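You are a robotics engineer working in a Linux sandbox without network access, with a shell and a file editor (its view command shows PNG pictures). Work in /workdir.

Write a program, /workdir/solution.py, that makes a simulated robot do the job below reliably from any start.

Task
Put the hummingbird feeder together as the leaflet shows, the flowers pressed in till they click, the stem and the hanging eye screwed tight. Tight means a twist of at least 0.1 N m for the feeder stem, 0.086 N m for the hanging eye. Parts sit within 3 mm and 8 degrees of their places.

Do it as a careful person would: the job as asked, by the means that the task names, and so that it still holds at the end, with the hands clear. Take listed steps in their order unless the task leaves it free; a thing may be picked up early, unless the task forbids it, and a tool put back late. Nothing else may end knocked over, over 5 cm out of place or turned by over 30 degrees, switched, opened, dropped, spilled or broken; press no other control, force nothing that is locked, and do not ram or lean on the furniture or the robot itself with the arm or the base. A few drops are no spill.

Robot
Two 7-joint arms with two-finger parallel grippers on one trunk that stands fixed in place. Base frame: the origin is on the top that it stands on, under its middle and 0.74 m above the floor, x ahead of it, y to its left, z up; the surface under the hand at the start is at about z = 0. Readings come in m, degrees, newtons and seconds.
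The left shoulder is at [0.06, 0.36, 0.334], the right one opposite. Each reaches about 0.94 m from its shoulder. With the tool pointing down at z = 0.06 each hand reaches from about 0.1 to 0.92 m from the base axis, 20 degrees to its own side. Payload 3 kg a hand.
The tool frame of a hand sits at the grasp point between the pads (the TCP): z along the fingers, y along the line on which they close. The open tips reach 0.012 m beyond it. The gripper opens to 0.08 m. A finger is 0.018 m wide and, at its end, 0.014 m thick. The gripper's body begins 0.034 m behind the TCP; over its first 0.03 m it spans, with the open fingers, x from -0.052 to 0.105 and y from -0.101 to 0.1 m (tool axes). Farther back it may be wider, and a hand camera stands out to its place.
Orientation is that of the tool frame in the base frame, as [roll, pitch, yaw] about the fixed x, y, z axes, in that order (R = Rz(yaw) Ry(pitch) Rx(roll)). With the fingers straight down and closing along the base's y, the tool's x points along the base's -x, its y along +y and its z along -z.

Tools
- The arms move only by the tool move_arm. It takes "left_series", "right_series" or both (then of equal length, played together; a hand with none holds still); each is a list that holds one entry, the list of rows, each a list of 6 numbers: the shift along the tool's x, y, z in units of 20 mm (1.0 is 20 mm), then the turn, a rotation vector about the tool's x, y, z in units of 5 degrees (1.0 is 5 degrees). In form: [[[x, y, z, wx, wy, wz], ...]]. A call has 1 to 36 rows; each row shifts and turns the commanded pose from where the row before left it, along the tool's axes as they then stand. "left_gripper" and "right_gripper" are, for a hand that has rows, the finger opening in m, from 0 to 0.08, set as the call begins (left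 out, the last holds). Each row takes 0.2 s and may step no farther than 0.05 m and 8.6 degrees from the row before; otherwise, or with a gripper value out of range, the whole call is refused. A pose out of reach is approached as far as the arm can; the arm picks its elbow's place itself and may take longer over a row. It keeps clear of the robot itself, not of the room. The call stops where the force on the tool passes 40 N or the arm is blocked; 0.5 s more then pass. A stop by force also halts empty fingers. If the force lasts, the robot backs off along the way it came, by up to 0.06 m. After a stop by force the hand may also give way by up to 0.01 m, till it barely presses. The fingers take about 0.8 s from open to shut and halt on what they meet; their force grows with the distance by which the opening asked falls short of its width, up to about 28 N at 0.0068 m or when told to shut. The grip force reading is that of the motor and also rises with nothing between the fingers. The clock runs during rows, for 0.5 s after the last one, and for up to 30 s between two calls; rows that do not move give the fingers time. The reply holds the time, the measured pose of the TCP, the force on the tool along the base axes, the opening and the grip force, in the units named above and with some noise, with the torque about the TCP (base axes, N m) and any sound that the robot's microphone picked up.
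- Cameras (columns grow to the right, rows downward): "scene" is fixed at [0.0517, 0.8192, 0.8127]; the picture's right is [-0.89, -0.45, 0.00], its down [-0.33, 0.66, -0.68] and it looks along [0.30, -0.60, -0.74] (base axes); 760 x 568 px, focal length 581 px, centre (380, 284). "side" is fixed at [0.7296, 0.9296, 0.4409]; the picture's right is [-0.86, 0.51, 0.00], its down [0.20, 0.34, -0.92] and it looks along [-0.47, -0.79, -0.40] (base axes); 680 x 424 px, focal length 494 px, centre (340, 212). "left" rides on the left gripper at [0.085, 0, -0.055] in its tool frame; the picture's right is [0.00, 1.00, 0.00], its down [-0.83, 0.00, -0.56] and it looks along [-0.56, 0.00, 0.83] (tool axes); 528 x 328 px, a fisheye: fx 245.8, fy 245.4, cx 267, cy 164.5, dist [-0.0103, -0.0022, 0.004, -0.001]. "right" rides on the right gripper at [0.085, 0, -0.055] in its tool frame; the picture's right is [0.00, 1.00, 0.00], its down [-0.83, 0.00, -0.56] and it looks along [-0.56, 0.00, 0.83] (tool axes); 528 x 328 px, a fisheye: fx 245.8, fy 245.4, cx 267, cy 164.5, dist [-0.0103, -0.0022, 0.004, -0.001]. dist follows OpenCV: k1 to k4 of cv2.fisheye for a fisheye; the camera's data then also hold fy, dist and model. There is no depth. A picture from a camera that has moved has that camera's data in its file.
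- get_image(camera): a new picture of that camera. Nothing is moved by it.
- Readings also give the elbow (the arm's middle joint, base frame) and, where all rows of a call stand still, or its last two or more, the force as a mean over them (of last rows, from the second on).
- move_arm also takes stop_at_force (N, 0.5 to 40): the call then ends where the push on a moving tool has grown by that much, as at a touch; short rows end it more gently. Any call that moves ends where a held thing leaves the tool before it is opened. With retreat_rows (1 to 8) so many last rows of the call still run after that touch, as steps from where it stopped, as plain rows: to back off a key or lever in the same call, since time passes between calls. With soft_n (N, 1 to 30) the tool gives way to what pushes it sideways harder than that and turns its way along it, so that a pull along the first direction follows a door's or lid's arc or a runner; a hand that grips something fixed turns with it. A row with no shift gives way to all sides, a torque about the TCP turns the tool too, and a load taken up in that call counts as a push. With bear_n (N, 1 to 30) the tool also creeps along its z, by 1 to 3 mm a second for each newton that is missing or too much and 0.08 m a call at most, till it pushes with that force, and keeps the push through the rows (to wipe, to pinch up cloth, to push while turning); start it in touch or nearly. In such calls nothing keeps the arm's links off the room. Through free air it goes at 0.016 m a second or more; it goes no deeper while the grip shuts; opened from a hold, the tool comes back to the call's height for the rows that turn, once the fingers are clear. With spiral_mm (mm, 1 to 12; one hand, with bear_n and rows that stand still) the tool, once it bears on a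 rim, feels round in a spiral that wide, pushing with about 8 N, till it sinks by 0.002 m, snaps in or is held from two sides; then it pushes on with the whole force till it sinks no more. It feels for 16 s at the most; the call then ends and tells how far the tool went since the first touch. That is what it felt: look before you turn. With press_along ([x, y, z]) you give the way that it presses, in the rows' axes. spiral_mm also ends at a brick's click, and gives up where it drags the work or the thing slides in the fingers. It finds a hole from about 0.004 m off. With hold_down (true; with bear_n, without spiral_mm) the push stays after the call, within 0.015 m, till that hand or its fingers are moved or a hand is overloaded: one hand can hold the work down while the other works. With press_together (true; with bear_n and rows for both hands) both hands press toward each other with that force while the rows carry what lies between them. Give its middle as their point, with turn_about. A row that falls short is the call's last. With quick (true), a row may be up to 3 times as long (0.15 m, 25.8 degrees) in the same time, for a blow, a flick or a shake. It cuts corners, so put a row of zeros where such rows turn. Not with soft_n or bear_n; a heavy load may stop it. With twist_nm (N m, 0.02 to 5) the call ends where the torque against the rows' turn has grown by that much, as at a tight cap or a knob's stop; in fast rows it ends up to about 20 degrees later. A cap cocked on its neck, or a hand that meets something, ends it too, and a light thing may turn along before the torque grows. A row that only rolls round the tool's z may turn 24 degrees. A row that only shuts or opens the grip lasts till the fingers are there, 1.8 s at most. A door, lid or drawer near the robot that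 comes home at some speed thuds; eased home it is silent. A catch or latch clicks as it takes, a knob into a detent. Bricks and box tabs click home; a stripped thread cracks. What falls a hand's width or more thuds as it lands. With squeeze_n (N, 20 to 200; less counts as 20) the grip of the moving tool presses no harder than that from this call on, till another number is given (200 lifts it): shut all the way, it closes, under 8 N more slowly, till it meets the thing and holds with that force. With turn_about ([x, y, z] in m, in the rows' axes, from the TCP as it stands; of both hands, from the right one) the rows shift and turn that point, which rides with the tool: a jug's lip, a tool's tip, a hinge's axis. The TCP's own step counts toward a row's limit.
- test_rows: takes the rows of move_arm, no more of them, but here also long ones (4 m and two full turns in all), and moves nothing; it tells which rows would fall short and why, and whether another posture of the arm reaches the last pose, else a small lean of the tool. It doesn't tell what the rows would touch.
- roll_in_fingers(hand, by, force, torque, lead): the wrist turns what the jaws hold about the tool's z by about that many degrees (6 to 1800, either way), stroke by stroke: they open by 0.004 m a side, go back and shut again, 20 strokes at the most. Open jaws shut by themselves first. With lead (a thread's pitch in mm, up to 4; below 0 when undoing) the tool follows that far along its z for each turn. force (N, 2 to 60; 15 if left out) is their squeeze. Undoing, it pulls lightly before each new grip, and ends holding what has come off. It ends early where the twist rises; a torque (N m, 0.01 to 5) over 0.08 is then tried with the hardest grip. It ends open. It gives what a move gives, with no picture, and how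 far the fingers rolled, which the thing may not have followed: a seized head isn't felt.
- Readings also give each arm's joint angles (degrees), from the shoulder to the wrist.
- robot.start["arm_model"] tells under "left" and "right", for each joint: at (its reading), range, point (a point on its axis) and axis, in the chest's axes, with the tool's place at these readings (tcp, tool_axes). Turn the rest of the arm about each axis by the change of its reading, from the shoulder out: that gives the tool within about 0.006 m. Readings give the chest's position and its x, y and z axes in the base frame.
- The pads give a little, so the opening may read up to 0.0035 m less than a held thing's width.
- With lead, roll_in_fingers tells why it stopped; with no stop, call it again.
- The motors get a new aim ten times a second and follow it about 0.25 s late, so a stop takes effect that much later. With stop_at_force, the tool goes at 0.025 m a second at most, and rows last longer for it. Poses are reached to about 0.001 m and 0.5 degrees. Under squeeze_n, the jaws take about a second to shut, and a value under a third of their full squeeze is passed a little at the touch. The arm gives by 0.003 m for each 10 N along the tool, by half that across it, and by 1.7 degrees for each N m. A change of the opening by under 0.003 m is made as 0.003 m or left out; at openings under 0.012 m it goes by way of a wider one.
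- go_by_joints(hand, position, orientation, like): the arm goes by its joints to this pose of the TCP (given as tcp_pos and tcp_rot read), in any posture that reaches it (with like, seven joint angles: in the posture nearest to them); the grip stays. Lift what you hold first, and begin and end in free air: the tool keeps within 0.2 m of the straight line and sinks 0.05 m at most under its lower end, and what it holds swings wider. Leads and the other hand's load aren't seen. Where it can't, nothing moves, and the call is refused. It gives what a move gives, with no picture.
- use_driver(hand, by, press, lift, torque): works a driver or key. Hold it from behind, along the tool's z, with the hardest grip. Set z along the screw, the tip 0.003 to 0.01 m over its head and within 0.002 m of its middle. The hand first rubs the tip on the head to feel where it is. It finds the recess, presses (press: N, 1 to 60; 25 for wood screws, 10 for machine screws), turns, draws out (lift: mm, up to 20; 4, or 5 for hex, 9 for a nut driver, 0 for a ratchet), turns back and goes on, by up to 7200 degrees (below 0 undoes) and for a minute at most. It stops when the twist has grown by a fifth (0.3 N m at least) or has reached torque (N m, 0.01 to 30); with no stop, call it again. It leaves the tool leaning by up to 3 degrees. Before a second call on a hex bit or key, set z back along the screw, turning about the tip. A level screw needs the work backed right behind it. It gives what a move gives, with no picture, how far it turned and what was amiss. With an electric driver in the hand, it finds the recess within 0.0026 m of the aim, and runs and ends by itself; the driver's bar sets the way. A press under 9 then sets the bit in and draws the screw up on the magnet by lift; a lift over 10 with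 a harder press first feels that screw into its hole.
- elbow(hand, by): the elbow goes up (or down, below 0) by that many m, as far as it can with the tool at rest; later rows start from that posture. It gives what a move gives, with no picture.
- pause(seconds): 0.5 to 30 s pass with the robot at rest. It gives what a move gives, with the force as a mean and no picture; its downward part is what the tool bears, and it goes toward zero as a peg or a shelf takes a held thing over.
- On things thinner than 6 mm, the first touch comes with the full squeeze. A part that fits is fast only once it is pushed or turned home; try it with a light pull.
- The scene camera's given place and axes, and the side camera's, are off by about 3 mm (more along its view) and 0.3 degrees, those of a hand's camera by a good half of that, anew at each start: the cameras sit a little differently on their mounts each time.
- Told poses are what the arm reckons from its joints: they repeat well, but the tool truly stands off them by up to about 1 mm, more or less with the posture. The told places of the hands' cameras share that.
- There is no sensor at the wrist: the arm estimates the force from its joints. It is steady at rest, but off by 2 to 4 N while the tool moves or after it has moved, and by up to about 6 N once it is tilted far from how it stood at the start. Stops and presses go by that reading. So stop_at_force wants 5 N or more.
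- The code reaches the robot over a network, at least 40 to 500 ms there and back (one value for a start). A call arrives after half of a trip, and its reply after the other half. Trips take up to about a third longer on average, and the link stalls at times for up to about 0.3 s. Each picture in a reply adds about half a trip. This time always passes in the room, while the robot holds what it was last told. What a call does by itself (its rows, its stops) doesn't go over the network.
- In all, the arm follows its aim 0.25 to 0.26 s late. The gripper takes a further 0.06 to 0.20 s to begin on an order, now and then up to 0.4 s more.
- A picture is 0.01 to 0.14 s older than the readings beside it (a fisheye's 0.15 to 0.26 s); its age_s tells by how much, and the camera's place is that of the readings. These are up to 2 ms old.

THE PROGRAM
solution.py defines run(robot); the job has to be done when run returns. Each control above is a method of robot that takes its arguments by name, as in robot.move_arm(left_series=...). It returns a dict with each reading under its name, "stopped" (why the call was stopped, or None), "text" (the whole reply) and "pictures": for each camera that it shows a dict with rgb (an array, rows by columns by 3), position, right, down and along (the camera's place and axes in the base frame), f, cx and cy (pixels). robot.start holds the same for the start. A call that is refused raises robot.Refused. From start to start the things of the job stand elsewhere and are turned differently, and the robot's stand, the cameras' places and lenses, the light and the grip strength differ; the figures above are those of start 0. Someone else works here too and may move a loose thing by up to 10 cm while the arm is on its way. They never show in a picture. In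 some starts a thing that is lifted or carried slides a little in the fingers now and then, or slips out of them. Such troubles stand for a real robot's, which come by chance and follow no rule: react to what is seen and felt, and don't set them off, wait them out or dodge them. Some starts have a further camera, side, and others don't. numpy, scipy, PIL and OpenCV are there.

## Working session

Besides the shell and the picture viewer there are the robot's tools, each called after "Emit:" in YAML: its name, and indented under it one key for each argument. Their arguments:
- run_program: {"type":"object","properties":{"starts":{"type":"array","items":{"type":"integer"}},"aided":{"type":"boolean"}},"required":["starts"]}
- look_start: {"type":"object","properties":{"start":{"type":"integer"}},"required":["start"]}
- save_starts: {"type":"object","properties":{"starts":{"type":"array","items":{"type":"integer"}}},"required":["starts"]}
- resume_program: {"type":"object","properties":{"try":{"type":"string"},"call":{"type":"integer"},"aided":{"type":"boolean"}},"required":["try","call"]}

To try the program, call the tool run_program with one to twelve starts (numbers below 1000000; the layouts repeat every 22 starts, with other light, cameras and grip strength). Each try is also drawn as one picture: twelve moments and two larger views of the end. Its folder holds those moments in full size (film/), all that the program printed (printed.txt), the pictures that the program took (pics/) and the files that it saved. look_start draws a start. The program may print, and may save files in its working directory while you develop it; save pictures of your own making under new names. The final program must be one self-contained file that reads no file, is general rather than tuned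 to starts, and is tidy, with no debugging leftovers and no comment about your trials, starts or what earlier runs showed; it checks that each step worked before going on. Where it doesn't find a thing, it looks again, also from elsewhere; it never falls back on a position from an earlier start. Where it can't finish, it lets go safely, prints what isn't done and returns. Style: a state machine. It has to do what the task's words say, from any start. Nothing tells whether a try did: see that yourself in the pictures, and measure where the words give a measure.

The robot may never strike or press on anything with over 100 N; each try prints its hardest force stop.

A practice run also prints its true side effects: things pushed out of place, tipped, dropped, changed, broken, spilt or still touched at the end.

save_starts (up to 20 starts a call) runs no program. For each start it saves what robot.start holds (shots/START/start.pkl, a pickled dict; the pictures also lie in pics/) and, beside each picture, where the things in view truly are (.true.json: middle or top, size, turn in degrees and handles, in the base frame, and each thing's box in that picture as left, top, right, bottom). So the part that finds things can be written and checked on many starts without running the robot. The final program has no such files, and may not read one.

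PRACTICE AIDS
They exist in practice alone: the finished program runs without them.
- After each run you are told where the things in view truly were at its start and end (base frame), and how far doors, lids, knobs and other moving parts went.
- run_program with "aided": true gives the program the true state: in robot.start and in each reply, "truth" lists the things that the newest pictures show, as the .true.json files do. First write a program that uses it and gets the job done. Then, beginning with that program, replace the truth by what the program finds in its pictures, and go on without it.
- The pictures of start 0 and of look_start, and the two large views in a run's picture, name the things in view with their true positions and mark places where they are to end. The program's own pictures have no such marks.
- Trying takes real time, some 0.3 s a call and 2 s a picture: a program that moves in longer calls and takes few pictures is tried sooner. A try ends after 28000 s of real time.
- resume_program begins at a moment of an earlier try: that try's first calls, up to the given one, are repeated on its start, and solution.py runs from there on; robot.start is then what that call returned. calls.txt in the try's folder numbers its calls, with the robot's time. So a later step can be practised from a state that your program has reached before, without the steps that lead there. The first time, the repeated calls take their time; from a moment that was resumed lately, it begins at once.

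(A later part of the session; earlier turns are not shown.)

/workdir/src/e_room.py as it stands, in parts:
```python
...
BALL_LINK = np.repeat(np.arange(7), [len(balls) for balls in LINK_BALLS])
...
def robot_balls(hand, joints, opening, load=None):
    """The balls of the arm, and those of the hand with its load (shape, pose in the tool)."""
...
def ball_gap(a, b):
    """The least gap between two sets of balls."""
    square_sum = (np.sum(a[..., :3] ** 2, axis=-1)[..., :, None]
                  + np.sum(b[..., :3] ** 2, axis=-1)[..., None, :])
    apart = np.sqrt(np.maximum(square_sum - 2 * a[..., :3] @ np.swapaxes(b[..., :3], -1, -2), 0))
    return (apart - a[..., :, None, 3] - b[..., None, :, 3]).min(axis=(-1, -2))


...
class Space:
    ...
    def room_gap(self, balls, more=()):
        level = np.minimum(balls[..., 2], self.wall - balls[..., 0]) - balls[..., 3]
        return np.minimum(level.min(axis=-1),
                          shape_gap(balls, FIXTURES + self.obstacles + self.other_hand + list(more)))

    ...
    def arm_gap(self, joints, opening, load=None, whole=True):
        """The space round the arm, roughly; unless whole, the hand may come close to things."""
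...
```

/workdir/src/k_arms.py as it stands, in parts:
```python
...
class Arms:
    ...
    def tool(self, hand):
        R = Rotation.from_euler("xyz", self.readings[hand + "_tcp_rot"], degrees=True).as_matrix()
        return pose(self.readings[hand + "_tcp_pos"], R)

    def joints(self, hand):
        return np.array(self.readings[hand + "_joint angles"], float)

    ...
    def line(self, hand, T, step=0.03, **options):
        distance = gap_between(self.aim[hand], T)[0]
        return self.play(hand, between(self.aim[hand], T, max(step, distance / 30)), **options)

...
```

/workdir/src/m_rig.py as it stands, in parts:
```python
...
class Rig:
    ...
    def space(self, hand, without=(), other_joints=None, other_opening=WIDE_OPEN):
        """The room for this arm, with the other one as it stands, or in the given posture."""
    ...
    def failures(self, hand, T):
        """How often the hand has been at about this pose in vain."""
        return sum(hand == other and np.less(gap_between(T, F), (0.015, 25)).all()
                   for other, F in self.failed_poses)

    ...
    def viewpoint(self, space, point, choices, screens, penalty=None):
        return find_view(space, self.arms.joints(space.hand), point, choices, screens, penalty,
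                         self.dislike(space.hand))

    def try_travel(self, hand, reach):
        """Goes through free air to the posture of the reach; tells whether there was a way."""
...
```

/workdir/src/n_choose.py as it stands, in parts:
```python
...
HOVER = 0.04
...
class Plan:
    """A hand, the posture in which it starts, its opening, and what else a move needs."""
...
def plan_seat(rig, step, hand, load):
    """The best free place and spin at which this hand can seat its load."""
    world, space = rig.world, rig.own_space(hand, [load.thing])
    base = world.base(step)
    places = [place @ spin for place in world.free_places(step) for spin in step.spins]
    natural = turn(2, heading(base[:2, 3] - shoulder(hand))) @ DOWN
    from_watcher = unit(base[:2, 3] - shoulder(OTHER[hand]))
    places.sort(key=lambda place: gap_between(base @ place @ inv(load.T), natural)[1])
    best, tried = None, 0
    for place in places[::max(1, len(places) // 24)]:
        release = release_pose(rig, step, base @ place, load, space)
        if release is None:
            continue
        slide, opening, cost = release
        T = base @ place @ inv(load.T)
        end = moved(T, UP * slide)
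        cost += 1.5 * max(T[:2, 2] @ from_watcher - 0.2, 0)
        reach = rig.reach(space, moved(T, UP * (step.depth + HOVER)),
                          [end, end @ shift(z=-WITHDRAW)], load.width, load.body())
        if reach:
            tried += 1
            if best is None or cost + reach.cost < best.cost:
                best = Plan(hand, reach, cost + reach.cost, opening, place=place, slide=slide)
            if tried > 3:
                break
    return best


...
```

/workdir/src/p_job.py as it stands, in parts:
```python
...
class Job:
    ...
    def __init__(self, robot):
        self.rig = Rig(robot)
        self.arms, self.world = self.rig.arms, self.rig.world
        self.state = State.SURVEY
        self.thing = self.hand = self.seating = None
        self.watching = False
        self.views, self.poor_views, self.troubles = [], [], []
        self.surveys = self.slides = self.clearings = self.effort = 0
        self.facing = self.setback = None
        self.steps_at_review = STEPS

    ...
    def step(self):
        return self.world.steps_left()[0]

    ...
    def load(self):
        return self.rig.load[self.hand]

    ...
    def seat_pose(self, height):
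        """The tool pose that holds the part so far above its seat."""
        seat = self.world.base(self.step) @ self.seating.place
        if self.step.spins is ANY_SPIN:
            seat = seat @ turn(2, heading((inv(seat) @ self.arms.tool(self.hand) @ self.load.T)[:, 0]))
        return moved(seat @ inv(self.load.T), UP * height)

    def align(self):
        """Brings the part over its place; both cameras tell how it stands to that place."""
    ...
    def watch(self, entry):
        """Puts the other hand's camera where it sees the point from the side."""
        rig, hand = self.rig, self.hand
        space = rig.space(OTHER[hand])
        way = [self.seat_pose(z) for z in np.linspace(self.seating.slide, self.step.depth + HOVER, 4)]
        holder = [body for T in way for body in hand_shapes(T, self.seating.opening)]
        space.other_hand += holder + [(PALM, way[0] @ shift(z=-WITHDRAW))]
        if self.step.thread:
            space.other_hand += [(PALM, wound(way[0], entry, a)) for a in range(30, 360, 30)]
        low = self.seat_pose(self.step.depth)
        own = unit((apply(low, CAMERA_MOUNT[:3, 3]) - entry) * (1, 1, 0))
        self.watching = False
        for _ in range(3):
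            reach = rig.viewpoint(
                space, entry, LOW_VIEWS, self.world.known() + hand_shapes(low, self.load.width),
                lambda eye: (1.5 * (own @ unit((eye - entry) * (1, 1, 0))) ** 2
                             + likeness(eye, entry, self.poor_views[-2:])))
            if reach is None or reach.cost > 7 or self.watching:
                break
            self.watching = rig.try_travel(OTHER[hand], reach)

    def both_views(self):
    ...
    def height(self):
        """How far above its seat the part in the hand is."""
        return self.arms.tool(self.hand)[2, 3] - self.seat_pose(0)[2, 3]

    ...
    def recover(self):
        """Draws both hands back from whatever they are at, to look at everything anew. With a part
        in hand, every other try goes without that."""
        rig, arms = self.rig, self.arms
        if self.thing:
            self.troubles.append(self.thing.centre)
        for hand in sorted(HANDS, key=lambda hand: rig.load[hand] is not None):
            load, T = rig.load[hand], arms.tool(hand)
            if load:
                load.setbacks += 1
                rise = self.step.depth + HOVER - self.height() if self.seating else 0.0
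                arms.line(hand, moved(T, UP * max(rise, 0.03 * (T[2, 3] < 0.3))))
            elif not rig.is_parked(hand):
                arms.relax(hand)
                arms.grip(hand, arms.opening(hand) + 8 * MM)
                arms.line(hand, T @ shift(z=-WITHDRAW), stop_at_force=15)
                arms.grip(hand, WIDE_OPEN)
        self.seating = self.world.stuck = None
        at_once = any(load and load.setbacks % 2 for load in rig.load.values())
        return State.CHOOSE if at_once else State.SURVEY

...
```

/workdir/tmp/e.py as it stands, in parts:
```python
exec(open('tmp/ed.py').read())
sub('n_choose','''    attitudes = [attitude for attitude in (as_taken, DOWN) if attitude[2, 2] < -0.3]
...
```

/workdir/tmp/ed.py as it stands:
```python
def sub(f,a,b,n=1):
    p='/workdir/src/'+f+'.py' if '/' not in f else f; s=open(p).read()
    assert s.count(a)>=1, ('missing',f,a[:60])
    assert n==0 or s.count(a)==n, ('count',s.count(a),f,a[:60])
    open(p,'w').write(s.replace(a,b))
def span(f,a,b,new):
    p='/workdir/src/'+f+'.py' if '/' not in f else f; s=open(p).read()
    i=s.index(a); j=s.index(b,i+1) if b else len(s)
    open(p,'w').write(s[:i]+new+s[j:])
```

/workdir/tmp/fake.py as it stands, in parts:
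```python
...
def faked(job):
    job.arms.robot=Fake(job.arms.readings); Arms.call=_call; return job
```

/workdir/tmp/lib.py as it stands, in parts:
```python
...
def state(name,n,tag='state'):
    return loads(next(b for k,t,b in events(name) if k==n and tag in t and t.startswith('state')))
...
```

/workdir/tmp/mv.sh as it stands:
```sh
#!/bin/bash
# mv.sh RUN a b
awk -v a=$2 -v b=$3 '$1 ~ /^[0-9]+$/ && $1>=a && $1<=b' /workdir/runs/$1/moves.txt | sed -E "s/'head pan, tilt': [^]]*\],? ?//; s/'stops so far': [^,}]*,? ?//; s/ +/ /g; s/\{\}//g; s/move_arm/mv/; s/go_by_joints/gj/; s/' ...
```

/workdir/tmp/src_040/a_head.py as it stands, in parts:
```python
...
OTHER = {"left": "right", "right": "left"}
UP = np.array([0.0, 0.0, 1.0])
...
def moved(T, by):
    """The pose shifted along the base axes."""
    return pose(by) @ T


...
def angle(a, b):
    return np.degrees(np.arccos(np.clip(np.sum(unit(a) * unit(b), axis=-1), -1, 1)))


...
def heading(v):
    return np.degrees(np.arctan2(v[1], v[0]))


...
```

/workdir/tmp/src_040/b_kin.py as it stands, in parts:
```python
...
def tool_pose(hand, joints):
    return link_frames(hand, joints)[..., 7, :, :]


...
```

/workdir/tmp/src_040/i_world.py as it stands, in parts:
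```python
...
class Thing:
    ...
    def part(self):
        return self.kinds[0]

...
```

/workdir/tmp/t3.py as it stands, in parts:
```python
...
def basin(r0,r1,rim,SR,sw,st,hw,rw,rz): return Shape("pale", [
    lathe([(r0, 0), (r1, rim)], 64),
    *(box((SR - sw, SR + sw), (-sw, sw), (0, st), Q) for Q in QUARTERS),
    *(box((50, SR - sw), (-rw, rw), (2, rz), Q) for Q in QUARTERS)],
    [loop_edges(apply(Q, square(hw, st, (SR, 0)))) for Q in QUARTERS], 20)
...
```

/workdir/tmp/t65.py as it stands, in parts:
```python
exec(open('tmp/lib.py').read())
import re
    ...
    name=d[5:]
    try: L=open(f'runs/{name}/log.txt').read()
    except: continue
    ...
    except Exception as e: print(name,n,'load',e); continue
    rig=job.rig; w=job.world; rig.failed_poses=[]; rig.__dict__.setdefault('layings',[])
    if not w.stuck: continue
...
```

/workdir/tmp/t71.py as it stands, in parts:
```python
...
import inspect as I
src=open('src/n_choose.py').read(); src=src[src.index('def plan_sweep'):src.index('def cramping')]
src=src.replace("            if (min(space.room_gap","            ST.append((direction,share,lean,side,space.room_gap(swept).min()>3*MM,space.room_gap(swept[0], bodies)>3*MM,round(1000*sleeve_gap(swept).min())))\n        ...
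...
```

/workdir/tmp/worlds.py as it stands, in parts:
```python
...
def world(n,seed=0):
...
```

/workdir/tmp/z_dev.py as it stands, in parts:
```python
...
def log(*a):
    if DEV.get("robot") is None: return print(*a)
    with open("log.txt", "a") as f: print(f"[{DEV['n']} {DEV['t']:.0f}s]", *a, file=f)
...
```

```bash
cd /workdir; export OMP_NUM_THREADS=1 OPENBLAS_NUM_THREADS=1; cat tmp/fake.py | head -40; cat > tmp/t72.py <<'E'
exec(open('tmp/lib.py').read())
for name,n in (('043_start354',621),('043_start354',640),('043_start365',None),('036_start310',None)):
    if n is None:
        L=open(f'runs/{name}/log.txt').read(); i=L.index('ALIGN SETBACK the feeder cannot'); import re
        n=int(re.findall(r'\[(\d+) \d+s\] \w+ -> ALIGN',L[:i])[-1])
    job=state(name,n,'align'); job.rig.__dict__.setdefault('failed_poses',[]); faked(job); rig=job.rig
    vp=rig.viewpoint
    def vp2(*a,**k):
        r=vp(*a,**k); print('  view',r and round(r.cost,2)); return r
    rig.viewpoint=vp2
    job.measure=lambda:None
    job.align(); T=job.seat_pose(0); print(name,n,job.hand,job.step.part.name,'lean %.0f toward %.0f'%(angle(T[:3,2],-UP),heading(-T[:,2])),'cam toward %.0f'%heading(T[:,0]),job.watching,job.world.basin[:2,3])
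E
python tmp/t72.py
```

```text
class Fake:
    """kinematics-only stand-in for the robot"""
    class Refused(Exception): pass
    def __init__(s,readings):
        s.q={h:np.array(readings[h+'_joint angles'],float) for h in HANDS}; s.gap={h:readings[h+'_finger_gap'] for h in HANDS}; s.t=0; s.pic=start(0)['pictures']; s.width={h:0 for h in HANDS}
    def reply(s,**k):
        r=dict(t=s.t,stopped=None,text='',pictures={},**k)
        for h in HANDS:
            T=tool_pose(h,s.q[h]); r.update({h+'_tcp_pos':T[:3,3].tolist(),h+'_tcp_rot':roll_pitch_yaw(T),h+'_ft_force':[0,0,0],h+'_wrist_torque':[0,0,0],h+'_finger_gap':s.gap[h],h+'_gripper_force':0,h+'_joint angles':s.q[h].tolist()})
        return r
    def pause(s,seconds): s.t+=seconds; return s.reply()
    def get_image(s,camera): return dict(pictures=s.pic)
    def go_by_joints(s,hand,position,orientation,like): s.t+=0.8+np.abs(s.q[hand]-like).max()/40; s.q[hand]=np.array(like); return s.reply()
    def move_arm(s,**k):
        for h in HANDS:
            if h+'_series' in k:
                T=tool_pose(h,s.q[h]); P=[]; rows=k[h+'_series'][0]; assert len(rows)<=36
                for r in rows:
                    r=np.array(r); T=T@nudge(np.r_[r[:3]*0.02,np.radians(r[3:]*5)]); P.append(T)
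                tr=follow(h,s.q[h],P); s.t+=0.5+0.2*len(rows)
                if tr is None: print('FAKE: cannot follow',h,s.q[h].round())
                else: s.q[h]=tr[-1]
                if h+'_gripper' in k: s.gap[h]=max(k[h+'_gripper'],s.width[h])
        return s.reply()
def faked(job):
    job.arms.robot=Fake(job.arms.readings); Arms.call=_call; return job
  view 3.75
  view 3.9
  view 3.94
043_start354 621 left rain guard lean 48 toward -45 cam toward 134 False [ 0.35 -0.  ]
  view 4.22
  view 4.43
  view 4.19
043_start354 640 left rain guard lean 47 toward -45 cam toward 133 True [ 0.35 -0.  ]
  view 3.91
  view 4.22
  view 4.28
043_start365 901 left rain guard lean 48 toward -35 cam toward 144 False [0.22 0.07]
  view 3.84
  view 3.91
  view 3.99
036_start310 598 left rain guard lean 48 toward -41 cam toward 139 False [ 0.35 -0.  ]
```

```bash
cd /workdir; export OMP_NUM_THREADS=1 OPENBLAS_NUM_THREADS=1; cat > tmp/t72.py <<'E'
exec(open('tmp/lib.py').read())
for name,n in (('043_start354',621),('036_start310',598)):
    job=state(name,n,'align'); job.rig.__dict__.setdefault('failed_poses',[]); faked(job); rig=job.rig
    vp=rig.viewpoint
    def vp2(*a,**k):
        r=vp(*a,**k); sp=rig.space('right'); q0=job.arms.joints('right')
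        steps=np.linspace(q0,r.joints,12); arm,hand=robot_balls('right',steps,0.08)
        print('  view',round(r.cost,2),r.joints.round(),tool_pose('right',r.joints)[:3,3],'from',q0.round()); print((sp.arm_gap(steps,0.08)*1000).round()); print('  room',(sp.room_gap(np.concatenate([arm[:,BALL_LINK>=2],hand],1))*1000).round(),'other',(ball_gap(np.concatenate([arm[:,BALL_LINK>=2],hand],1),sp.other_arm)*1000).round()); return r
    rig.viewpoint=vp2
    job.measure=lambda:None
    job.align(); print(job.arms.joints('left').round(),job.arms.tool('left')[:3,3])
E
python tmp/t72.py
```

```text
  view 3.75 [-144.   35. -140.  158.    1.   43.   71.] [ 0.21 -0.    0.28] from [-37. -18.   7. 131. -12.  93. -29.]
[ 46.  50.   2. -26.  -9.  50.  50.  50.  50.  -7. -26.  40.]
  room [ 50.  50.   2. -26.  -9.  50.  50.  50.  50.  -7. -26.  40.] other [222. 261. 274. 274. 279. 290. 306. 324. 344. 233. 144.  84.]
  view 3.9 [-156.   59. -126.  167.   41.   47.   19.] [ 0.22 -0.05  0.28] from [-37. -18.   7. 131. -12.  93. -29.]
[ 46.  36. -17. -25. -22.  50.  50.  50.  36. -29.  -4.  41.]
  room [ 50.  36. -17. -25. -22.  50.  50.  50.  36. -29.  -4.  41.] other [222. 261. 276. 281. 296. 319. 346. 375. 345. 254. 174.  86.]
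  view 3.94 [ 69. -24.  -1. 155. -28.  44.  87.] [ 0.25 -0.    0.27] from [-37. -18.   7. 131. -12.  93. -29.]
[ 46.  50.  50.  50.  17. -29. -53. -87. -76. -54. -19.  21.]
  room [ 50.  50.  50.  50.  50.  47.   3. -39. -57. -54. -19.  21.] other [222. 180. 132.  81.  27. -19. -43. -77. -66. -42.  -1.  47.]
[ 51.  22.  -2. 101.   4. 105.   3.] [ 0.35 -0.    0.25]
  view 3.84 [-144.   34. -140.  158.    1.   43.   71.] [ 0.21 -0.    0.28] from [-37. -18.   7. 131. -12.  93. -29.]
[ 46.  50.   2. -26.  -8.  50.  50.  50.  50. -10. -24.  43.]
  room [ 50.  50.   2. -26.  -8.  50.  50.  50.  50. -10. -24.  43.] other [231. 274. 289. 290. 295. 305. 321. 339. 353. 227. 138.  93.]
  view 3.91 [-157.   58. -127.  167.   40.   46.   19.] [ 0.22 -0.05  0.28] from [-37. -18.   7. 131. -12.  93. -29.]
[ 46.  36. -16. -23. -23.  50.  50.  50.  38. -32.  -6.  44.]
  room [ 50.  36. -16. -23. -23.  50.  50.  50.  38. -32.  -6.  44.] other [231. 274. 291. 296. 311. 334. 361. 389. 340. 249. 179.  97.]
  view 3.99 [ 65. -41.   3. 169. -22.  39.  63.] [ 0.22 -0.05  0.28] from [-37. -18.   7. 131. -12.  93. -29.]
[ 46.  50.  50.  50.  27.   1. -29. -59. -45. -33.   6.  44.]
  room [ 50.  50.  50.  50.  50.  50.   7. -36. -45. -33.   6.  44.] other [231. 183. 136.  81.  37.  11. -19. -49. -34.  -2.  49.  97.]
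[ 47.  22.   1. 101.   5. 105.   7.] [ 0.36 -0.    0.25]
```

```bash
cd /workdir; export OMP_NUM_THREADS=1 OPENBLAS_NUM_THREADS=1; python - <<'E'
exec(open('tmp/ed.py').read())
sub('p_job','''        self.watching = False
        for _ in range(3):
            reach = rig.viewpoint(''','''        for _ in range(9):
            reach = rig.viewpoint(''')
sub('p_job','''            if reach is None or reach.cost > 7 or self.watching:
                break
            self.watching = rig.try_travel(OTHER[hand], reach)
''','''            in_view = reach is not None and reach.cost < 7
            self.watching = in_view and rig.try_travel(OTHER[hand], reach)
            if self.watching or not in_view:
                break
''')
sub('p_job','''                load.setbacks += 1
                rise = self.step.depth + HOVER - self.height() if self.seating else 0.0
                arms.line(hand, moved(T, UP * max(rise, 0.03 * (T[2, 3] < 0.3))))
''','''                load.setbacks += 1
                rise = 0.03 * (T[2, 3] < 0.3)
                if self.seating:
                    rig.failed_poses.append((hand, self.seat_pose(0)))
                    rise = max(rise, self.step.depth + HOVER - self.height())
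                arms.line(hand, moved(T, UP * rise))
''')
sub('n_choose','''        end = moved(T, UP * slide)
        cost += 1.5 * max(T[:2, 2] @ from_watcher - 0.2, 0)
''','''        end, failures = moved(T, UP * slide), rig.failures(hand, T)
        cost += 1.5 * max(T[:2, 2] @ from_watcher - 0.2, 0) + failures
''')
sub('n_choose','''        if reach:
            tried += 1
            if best is None or cost + reach.cost < best.cost:
                best = Plan(hand, reach, cost + reach.cost, opening, place=place, slide=slide)''','''        if reach:
            tried += not failures
            if best is None or cost + reach.cost < best.cost:
                best = Plan(hand, reach, cost + reach.cost, opening, place=place, slide=slide)''')
E
sed -i 's/r=vp(\*a,\*\*k); sp=.*/r=vp(*a,**k); print(r.cost,r.joints.round()); return r/; /steps=np/d; /print(.  view/d' tmp/t72.py; sed -i 's/job.align(); print(/t=time.time(); job.align(); print(job.watching,time.time()-t,/' tmp/t72.py; python tmp/t72.py; grep -E "^\[(93[0-9]|94[0-9]|106[0-9]|107[0-9]) " runs/043_start365/log.txt | grep -v "  fit" | cut -c1-220; grep -E "^\[(87[0-9]|88[0-9]) " runs/043_start371/log.txt | grep -v "  fit" | cut -c1-220;  grep -E "^\[(6[34][0-9]) " runs/043_start352/log.txt | grep -v "  fit" | cut -c1-220; grep "passed its" runs/043_start374/moves.txt | cut -c1-170
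```

```text
3.7479649964225326 [-144.   35. -140.  158.    1.   43.   71.]
3.8989763747471384 [-156.   59. -126.  167.   41.   47.   19.]
3.9372618880797745 [ 69. -24.  -1. 155. -28.  44.  87.]
3.9826197854961745 [ 31. -53.  46. 168.  30.  42.  27.]
4.0370327237924855 [ 52. -43.  19. 170.  -4.  37.  51.]
4.162294451237124 [-68.  54. 137. 164. -61.  64.  91.]
4.245785448047006 [104. -49. -36. 165. -55.  58.  87.]
4.412665566270359 [ 45. -40. -35. 157.   2.  55. -85.]
True 7.587454080581665 [ 51.  22.  -2. 101.   4. 105.   3.] [ 0.35 -0.    0.25]
3.842992563593982 [-144.   34. -140.  158.    1.   43.   71.]
3.912306874714275 [-157.   58. -127.  167.   40.   46.   19.]
3.987112667544642 [ 65. -41.   3. 169. -22.  39.  63.]
4.021238612210292 [ 37. -48.  37. 169.  18.  38.  35.]
True 3.9525625705718994 [ 47.  22.   1. 101.   5. 105.   7.] [ 0.36 -0.    0.25]
[935 1325s] REVIEW -> CHOOSE  cpu 0
[935 1325s] CHOOSE -> INSPECT  cpu 0
[941 1335s] INSPECT SETBACK the bead cannot be made out 
[945 1341s] RECOVER -> SURVEY  cpu 0
[1064 1499s] REVIEW -> CHOOSE  cpu 0
[1064 1499s] CHOOSE -> INSPECT  cpu 0
[1074 1518s] INSPECT SETBACK the hanging eye cannot be made out 
[1078 1524s] RECOVER -> SURVEY  cpu 0
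[873 1240s] REVIEW -> CHOOSE  cpu 0
[873 1240s] CHOOSE -> INSPECT  cpu 0
[880 1253s] INSPECT SETBACK the hanging eye cannot be made out 
[884 1260s] RECOVER -> SURVEY  cpu 0
[634 907s] PUT_DOWN -> INSPECT  cpu 0
[641 915s] INSPECT -> CHOOSE ('feeder stem', array([ 0.56, -0.31,  0.04]), 'tilt 0') cpu 1
[641 915s] CHOOSE -> INSPECT  cpu 0
[645 921s] INSPECT -> CHOOSE ('feeding flower', array([ 0.23, -0.43,  0.01]), 'tilt 0') cpu 1
[645 921s] CHOOSE SETBACK no feeding flower is to be seen 
[649 925s] RECOVER -> SURVEY  cpu 0
463 move_arm left {} [267.  126.2  57.4] F [ 0.2  0.3 -0.7] M [-0.03 -0.05  0.09] gap 13.2 19.2 stopped in row 1 (left hand): the force on the tool passed its limit a {'s
483 move_arm left {'stop_at_force': 10} [ 174.4 -184.2   28.2] F [-0.6  1.7  8.4] M [ 0.29 -0.09  0.02] gap 24.1 0.0 stopped in row 2 (left hand): the force on the tool p
```

```bash
cd /workdir; for s in 374 352 366 353; do grep -B1 -h "{'squeeze_n': 200}" <(grep -v "off aim" runs/043_start$s/moves.txt) | grep -o "gap [0-9.]* [0-9.]*" | awk '{printf "%s/%s ", $2,$3; if(NR%2==0) printf "| "}'; echo; done; tmp/mv.sh 043_start374 455 467 170; tmp/mv.sh 043_start374 480 486 170
```

```text
12.6/16.7 12.6/16.0 | 5.9/22.9 5.9/23.0 | 5.3/21.4 5.3/21.0 | 5.3/22.5 5.3/22.5 | 12.6/16.2 12.6/16.7 | 33.6/18.1 17.4/0.0 | 33.6/17.8 33.6/22.5 | 33.9/18.8 33.6/22.5 | 12.9/20.0 12.9/20.0 | 13.2/19.8 13.2/19.1 | 7.0/19.9 7.0/19.3 | 5.9/20.1 5.9/20.4 | 12.9/20.2 12.9/20.1 | 5.9/22.9 5.9/22.6 | 29.1/18.0 29.1/23.2 | 24.4/17.5 24.1/22.9 | 52.1/18.6 52.1/23.4 | 23.2/17.7 23.2/22.8 | 38.6/18.0 38.6/22.8 | 23.2/17.8 23.0/22.8 | 
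12.6/19.3 12.2/33.3 | 5.6/20.6 5.2/33.0 | 12.6/19.4 12.2/32.8 | 5.9/20.1 5.9/32.8 | 16.6/18.1 16.3/33.5 | 12.6/17.7 12.2/32.9 | 33.7/19.1 20.0/0.1 | 33.7/19.7 33.7/32.4 | 12.9/18.9 12.6/32.7 | 12.9/19.5 12.9/32.8 | 7.0/24.7 7.0/24.3 | 5.9/0.1 5.9/32.6 | 12.9/17.8 12.6/31.8 | 12.9/19.0 12.6/32.8 | 5.9/19.7 5.9/33.1 | 28.5/18.8 28.1/31.9 | 23.7/19.4 23.3/32.3 | 52.2/19.7 52.2/33.2 | 51.4/19.7 51.4/32.3 | 23.3/18.3 22.9/32.4 | 
12.6/20.2 12.3/38.0 | 12.6/17.0 12.3/37.7 | 11.9/19.3 11.5/37.8 | 12.6/20.0 12.3/38.2 | 7.7/29.3 7.7/28.9 | 33.3/18.6 33.3/37.2 | 12.9/18.6 12.6/37.4 | 12.9/18.7 12.6/37.7 | 25.5/18.3 25.2/36.9 | 17.5/18.4 17.1/38.0 | 6.6/20.5 6.6/20.0 | 12.9/18.2 12.6/37.3 | 5.9/18.9 5.9/38.2 | 29.0/18.5 29.0/36.4 | 23.4/17.7 23.1/36.6 | 51.8/19.1 51.8/38.1 | 38.8/17.7 38.5/36.8 | 23.4/18.5 23.1/36.7 | 
12.5/15.0 12.2/41.0 | 12.5/15.2 12.2/40.5 | 12.5/13.9 12.2/40.9 | 12.5/14.3 12.2/40.6 | 12.5/14.1 12.2/40.4 | 33.3/16.7 33.3/42.1 | 12.9/18.8 12.5/43.3 | 12.9/19.8 12.5/43.4 | 12.9/16.9 12.5/43.0 | 12.5/20.6 12.5/42.8 | 5.9/21.3 5.9/42.5 | 29.7/16.8 29.4/41.6 | 24.4/21.2 23.8/41.6 | 51.5/17.2 51.2/42.5 | 23.4/20.8 23.1/41.4 | 
457 mv left  [266.3 125.9 74.2] F [ 0.9 -0.5 0.4] M [0.09 0.08 0.03] gap 13.2 19.6 
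458 pause {seconds: 0.5} 
461 mv left  [266.4 125.9 69.1] F [0.2 0.1 1. ] M [0.13 0.12 0.04] gap 13.2 19.1 
462 mv left {stop_at_force: 10} [266.5 126.2 57.3] F [-0.5 -0.4 1.2] M [ 0.19 -0.11 0.07] gap 13.2 19.0 stopped in row 5 (left hand): the force on the tool changed by as 
463 mv left  [267. 126.2 57.4] F [ 0.2 0.3 -0.7] M [-0.03 -0.05 0.09] gap 13.2 19.2 stopped in row 1 (left hand): the force on the tool passed its limit a {the hardest at
464 mv left {left_gripper: 0.0222} [267. 126.2 57.4] F [ 0. 0.2 -0.3] M [-0.08 -0.06 0.05] gap 22.1 0.1 {the hardest at 40 N}
465 mv left  [266.2 125.8 102.7] F [ 0.7 -1. -0.2] M [0.2 0.11 0.13] gap 22.1 0.1 {the hardest at 40 N}
466 mv left {left_gripper: 0.08} [266.3 125.8 122.4] F [ 1.2 -0.9 0.8] M [ 0.13 0.18 -0.03] gap 80.1 0.0 {the hardest at 40 N}
467 pause {seconds: 0.5} {the hardest at 40 N}
480 pause {seconds: 0.5} {the hardest at 40 N}
482 mv left {left_gripper: 0.024} [ 174.7 -184.6 57. ] F [ 0.5 0.4 -0.2] M [0.01 0.02 0.1 ] gap 23.8 0.0 {the hardest at 40 N}
483 mv left {stop_at_force: 10} [ 174.4 -184.2 28.2] F [-0.6 1.7 8.4] M [ 0.29 -0.09 0.02] gap 24.1 0.0 stopped in row 2 (left hand): the force on the tool passed its lim
484 mv left {squeeze_n: 20, left_gripper: 0.0} [ 174.4 -183.9 28.2] F [0. 0.1 0.8] M [ 0.09 -0.1 0.09] gap 7.0 20.1 {the hardest at 40 N}
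485 mv left  [ 175. -184.7 33.9] F [-0.3 0.8 -0.8] M [ 0.03 -0.04 0.04] gap 7.0 19.9 {the hardest at 40 N}
486 mv left {squeeze_n: 200} [ 174.6 -184.4 95.9] F [ 1.2 -1.4 -0.6] M [ 0.31 0.05 -0.05] gap 7.0 19.3 {the hardest at 40 N}
```

```bash
cd /workdir; for s in 374 352 366; do grep -h -E "'squeeze_n': (200|28), '" runs/043_start$s/moves.txt | sed -E "s/.*squeeze_n': ([0-9]+).*gap ([0-9.]*) ([0-9.]*).*/\1:\2\/\3/" | tr '\n' ' '; echo; done; for d in runs/040_* runs/036_*; do echo -n "${d:5} "; grep -h -E "'squeeze_n': 200, '" $d/moves.txt | sed -E "s/.*move_arm (.).*squeeze_n': ([0-9]+).*gap ([0-9.]*) ([0-9.]*).*/\1\3\/\4/" | head -14 | tr '\n' ' '; echo; done | head -12;  grep -h "{'squeeze_n': 200}" runs/043_start374/moves.txt | cut -c1-22 | tr '\n' ';'
```

```text
200:12.3/22.8 200:12.6/22.9 200:12.9/23.2 28:5.9/23.0 28:5.9/23.2 28:5.9/22.9 28:5.9/22.9 28:5.9/22.8 28:21.0/22.7 200:5.0/22.9 28:23.0/22.7 28:23.0/22.8 28:23.5/23.1 28:22.7/23.2 28:23.0/23.2 28:23.2/23.3 28:22.7/23.1 28:23.0/22.7 28:22.7/22.6 28:23.5/22.4 
200:12.2/33.3 200:12.9/32.9 28:5.9/32.8 28:5.9/32.7 28:5.9/32.4 28:5.9/32.4 28:21.1/25.2 200:5.2/33.2 28:22.9/25.3 28:22.9/26.2 28:23.3/25.3 28:22.9/25.6 28:22.9/26.1 28:23.3/25.6 28:22.9/25.9 28:22.9/26.1 
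200:12.3/37.9 200:12.9/38.2 28:5.9/22.9 28:5.9/22.8 28:5.9/23.2 28:5.9/23.2 28:5.9/23.3 28:21.0/22.4 200:4.9/37.7 28:23.1/23.5 28:23.4/22.5 28:22.7/25.1 28:23.1/22.6 28:23.1/22.8 28:22.7/25.1 28:22.7/25.7 28:22.7/22.7 
040_start330 r12.2/43.0 l4.9/42.7 r12.2/43.1 r12.2/43.2 l6.1/43.2 r5.3/42.7 l12.2/43.2 r33.3/42.9 r12.7/42.7 l12.7/43.0 l0.0/33.0 l6.5/43.0 r12.5/42.7 r6.1/43.3 
040_start334 l12.2/37.1 r12.2/37.4 r12.2/37.0 r12.2/36.4 l12.2/37.3 l33.1/36.9 r12.8/37.6 r12.5/37.3 r12.8/36.8 l12.5/37.2 l6.1/36.7 l28.7/37.4 l23.2/37.5 l49.9/37.0 
040_start337 r12.3/31.7 r12.5/31.1 l12.3/30.8 l12.5/30.8 r33.6/31.1 r12.7/30.9 r12.9/31.1 l12.7/30.9 l12.7/31.1 l5.9/31.2 l28.7/31.0 l23.8/31.0 l51.0/30.7 l38.6/31.1 
040_start338 r12.2/32.6 l12.2/32.7 l13.0/32.7 l12.2/33.2 r13.0/33.2 l12.2/32.6 r12.2/33.2 r33.1/33.4 l12.8/32.7 l12.8/33.1 l12.8/32.8 l12.8/33.0 r12.8/32.9 l6.1/33.4 
040_start339 r12.6/25.2 r12.6/25.1 r12.6/25.3 l12.9/25.0 r12.6/25.3 l33.3/25.0 r12.9/24.5 l12.9/24.9 l12.9/24.6 l12.9/24.9 l5.9/25.0 l28.9/25.3 l22.6/25.4 l51.8/24.7 
040_start340 r13.0/36.3 l12.3/37.3 r42.0/37.3 l12.3/36.7 r12.3/36.9 r16.0/36.8 r12.3/37.7 r33.3/36.9 l12.3/36.5 l12.5/36.9 l12.5/37.0 r6.0/36.6 l12.5/37.1 r6.0/37.0 
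040_start341 l15.9/26.6 l12.3/26.9 r12.2/27.1 l12.3/26.5 r12.3/26.8 r12.3/27.1 r12.3/26.7 r12.3/27.3 r33.1/27.1 l12.9/27.0 r12.7/26.8 r27.0/26.6 r6.6/27.3 l12.7/26.9 
040_start342 r5.4/25.3 l12.3/24.9 r12.3/25.1 r6.0/25.2 r43.2/24.7 r7.5/24.8 l12.3/25.1 r6.0/24.7 r22.2/25.4 l12.3/24.8 l33.6/25.0 r12.9/25.0 r12.9/26.0 r28.2/25.4 
040_start345 r12.4/31.3 l12.4/31.3 l12.4/31.0 l12.4/30.9 l33.2/31.0 r13.0/30.9 r12.7/30.5 l12.7/30.9 r12.7/31.1 l12.7/31.0 l5.9/30.6 l29.5/30.8 l23.2/30.7 r23.6/31.4 
040_start349 l12.1/45.3 l13.0/44.9 r12.1/45.1 r12.1/44.7 r11.8/45.0 r12.1/45.2 r12.1/44.8 r33.5/44.7 l25.4/45.2 r6.5/45.3 r6.2/44.9 l12.7/46.0 l12.7/44.6 l12.4/44.7 
040_start350 r15.8/25.9 l12.3/26.3 r13.0/26.2 l12.5/25.8 r12.6/25.3 r12.5/26.2 r12.5/25.8 r33.4/26.0 r33.3/25.6 r13.0/25.8 r13.0/26.1 r13.0/25.9 l13.0/25.6 l13.0/25.5 
040_start351 r12.3/34.3 l12.3/33.9 l12.3/33.9 r12.3/34.1 l33.3/33.3 r6.6/33.8 l12.8/33.6 l12.8/34.0 r12.8/34.1 r12.8/33.8 l12.8/34.2 l6.1/33.7 l28.5/33.6 l23.7/34.1 
39 move_arm right {'sq;81 move_arm left {'squ;109 move_arm right {'s;168 move_arm left {'sq;227 move_arm right {'s;280 move_arm right {'s;326 move_arm right {'s;351 move_arm right {'s;401 move_arm right {'s;445 move_arm left {'sq;486 move_arm left {'sq;580 move_arm right {'s;621 move_arm right {'s;673 move_arm right {'s;830 move_arm left {'sq;885 move_arm left {'sq;929 move_arm left {'sq;977 move_arm left {'sq;1020 move_arm right {';1059 move_arm left {'s;
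```

```bash
cd /workdir && ls && wc -l src/*
```

```text
__pycache__
pics
runs
shots
solution.py
src
start0
tmp
   130 src/a_head.py
   105 src/b_kin.py
   212 src/c_shapes.py
   268 src/d_vision.py
   166 src/e_room.py
   157 src/f_plan.py
   155 src/g_parts.py
   294 src/h_find.py
   258 src/i_world.py
   112 src/k_arms.py
   149 src/m_rig.py
   394 src/n_choose.py
   690 src/p_job.py
  3090 total
```

```bash
cd /workdir && cat src/k_arms.py
```

```text
# --------------------------------------------------------------------------------------------
# The robot's controls, in poses
# --------------------------------------------------------------------------------------------

class Arms:
    """Sends moves and keeps the newest readings."""

    def __init__(self, robot):
        self.robot, self.reply = robot, robot.start
        self.readings = dict(robot.start)
        self.aim = {hand: self.tool(hand) for hand in HANDS}
        self.resting, self.clicks = True, 0
        self.mount = {hand: calibrate_camera(robot.start["pictures"][hand], self.opening(hand))
                      for hand in HANDS}

    def call(self, control, **arguments):
        try:
            self.reply = getattr(self.robot, control)(**arguments)
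        except self.robot.Refused as refusal:
            raise Setback(f"{control} was refused: {refusal}") from None
        self.readings.update(self.reply)
        self.resting = control in ("pause", "get_image")
        self.clicks += any(sound in self.reply.get("heard", "") for sound in ("snap", "click"))
        return self.reply

    def tool(self, hand):
        R = Rotation.from_euler("xyz", self.readings[hand + "_tcp_rot"], degrees=True).as_matrix()
        return pose(self.readings[hand + "_tcp_pos"], R)

    def joints(self, hand):
        return np.array(self.readings[hand + "_joint angles"], float)

    def opening(self, hand):
        return float(np.clip(self.readings[hand + "_finger_gap"], 0, WIDE_OPEN))

    def force(self, hand):
        return np.array(self.readings[hand + "_ft_force"], float)

    def series(self, hand, poses):
        rows = []
        for A, B in zip([self.aim[hand]] + poses, poses):
            D = inv(A) @ B
            rows.append([*(D[:3, 3] / 0.02), *(np.degrees(rotvec(D[:3, :3])) / 5)])
        return {hand + "_series": [np.round(rows, 5).tolist()]}

    def play(self, hand, poses, opening=None, **options):
        """Takes the tool through these poses; tells whether the move ran to its end."""
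        if opening is not None:
            options[hand + "_gripper"] = float(np.clip(opening, 0, WIDE_OPEN))
        reply = self.call("move_arm", **self.series(hand, poses), **options)
        short = reply["stopped"] or "out of reach" in reply["text"]
        self.aim[hand] = self.tool(hand) if short else poses[-1]
        return not short

    def line(self, hand, T, step=0.03, **options):
        distance = gap_between(self.aim[hand], T)[0]
        return self.play(hand, between(self.aim[hand], T, max(step, distance / 30)), **options)

    def grip(self, hand, opening):
        self.play(hand, [self.aim[hand]], opening)

    def shut(self, hand, squeeze=FULL_SQUEEZE):
        self.play(hand, [self.aim[hand]], 0.0, squeeze_n=squeeze)

    def relax(self, hand):
        """Takes back whatever the tool presses with."""
        self.line(hand, self.tool(hand))

    def press(self, hand, depth):
        """Aims straight down, that far below where the tool stands."""
        aim = self.aim[hand]
        self.line(hand, moved(aim, UP * (self.tool(hand)[2, 3] - depth - aim[2, 3])), step=1.5 * MM)

    def wrist_room(self, hand, way):
        """By how many degrees the tool can still roll about its z, forward (1) or back (-1)."""
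        low, high = JOINT_RANGE[6] + (14, -14)
        now = self.joints(hand)[6]
        return max(high - now if (way > 0) == (hand == "right") else now - low, 1.0)

    def wind(self, hand, axis, degrees, pitch=0.0, step=15):
        """Turns the tool clockwise about the vertical through this point, sinking with the pitch,
        and keeps off where the arm would fall short; tells by how many degrees it got."""
        start = self.aim[hand]
        angles = np.linspace(0, degrees, int(abs(degrees) / step) + 2)[1:]
        poses = [moved(wound(start, axis, a), -UP * pitch * a / 360) for a in angles]
        verdict = self.call("test_rows", **self.series(hand, poses))["text"]
        short = re.search(r"fall short: row (\d+)", verdict)
        self.play(hand, poses[:max(int(short[1]) - 2, 0)] or [start] if short else poses)
        got = heading(start[:, 1]) - heading(self.aim[hand][:, 1])
        return degrees / 2 + wrap(got - degrees / 2)

    def swing(self, hand, joints):
        """Goes to this posture by the joints; tells whether the robot agreed to."""
        T = tool_pose(hand, joints)
        try:
            reply = self.call("go_by_joints", hand=hand, position=T[:3, 3].tolist(),
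                              orientation=np.array(roll_pitch_yaw(T)).tolist(),
                              like=np.asarray(joints).tolist())
        except Setback:
            return False
        self.aim[hand] = self.tool(hand) if reply["stopped"] else T
        return True

    def pause(self, seconds=0.5):
        self.call("pause", seconds=seconds)

    def picture(self, hand):
        if not self.resting:
            self.pause()
        return self.call("get_image", camera=hand)["pictures"][hand]
```

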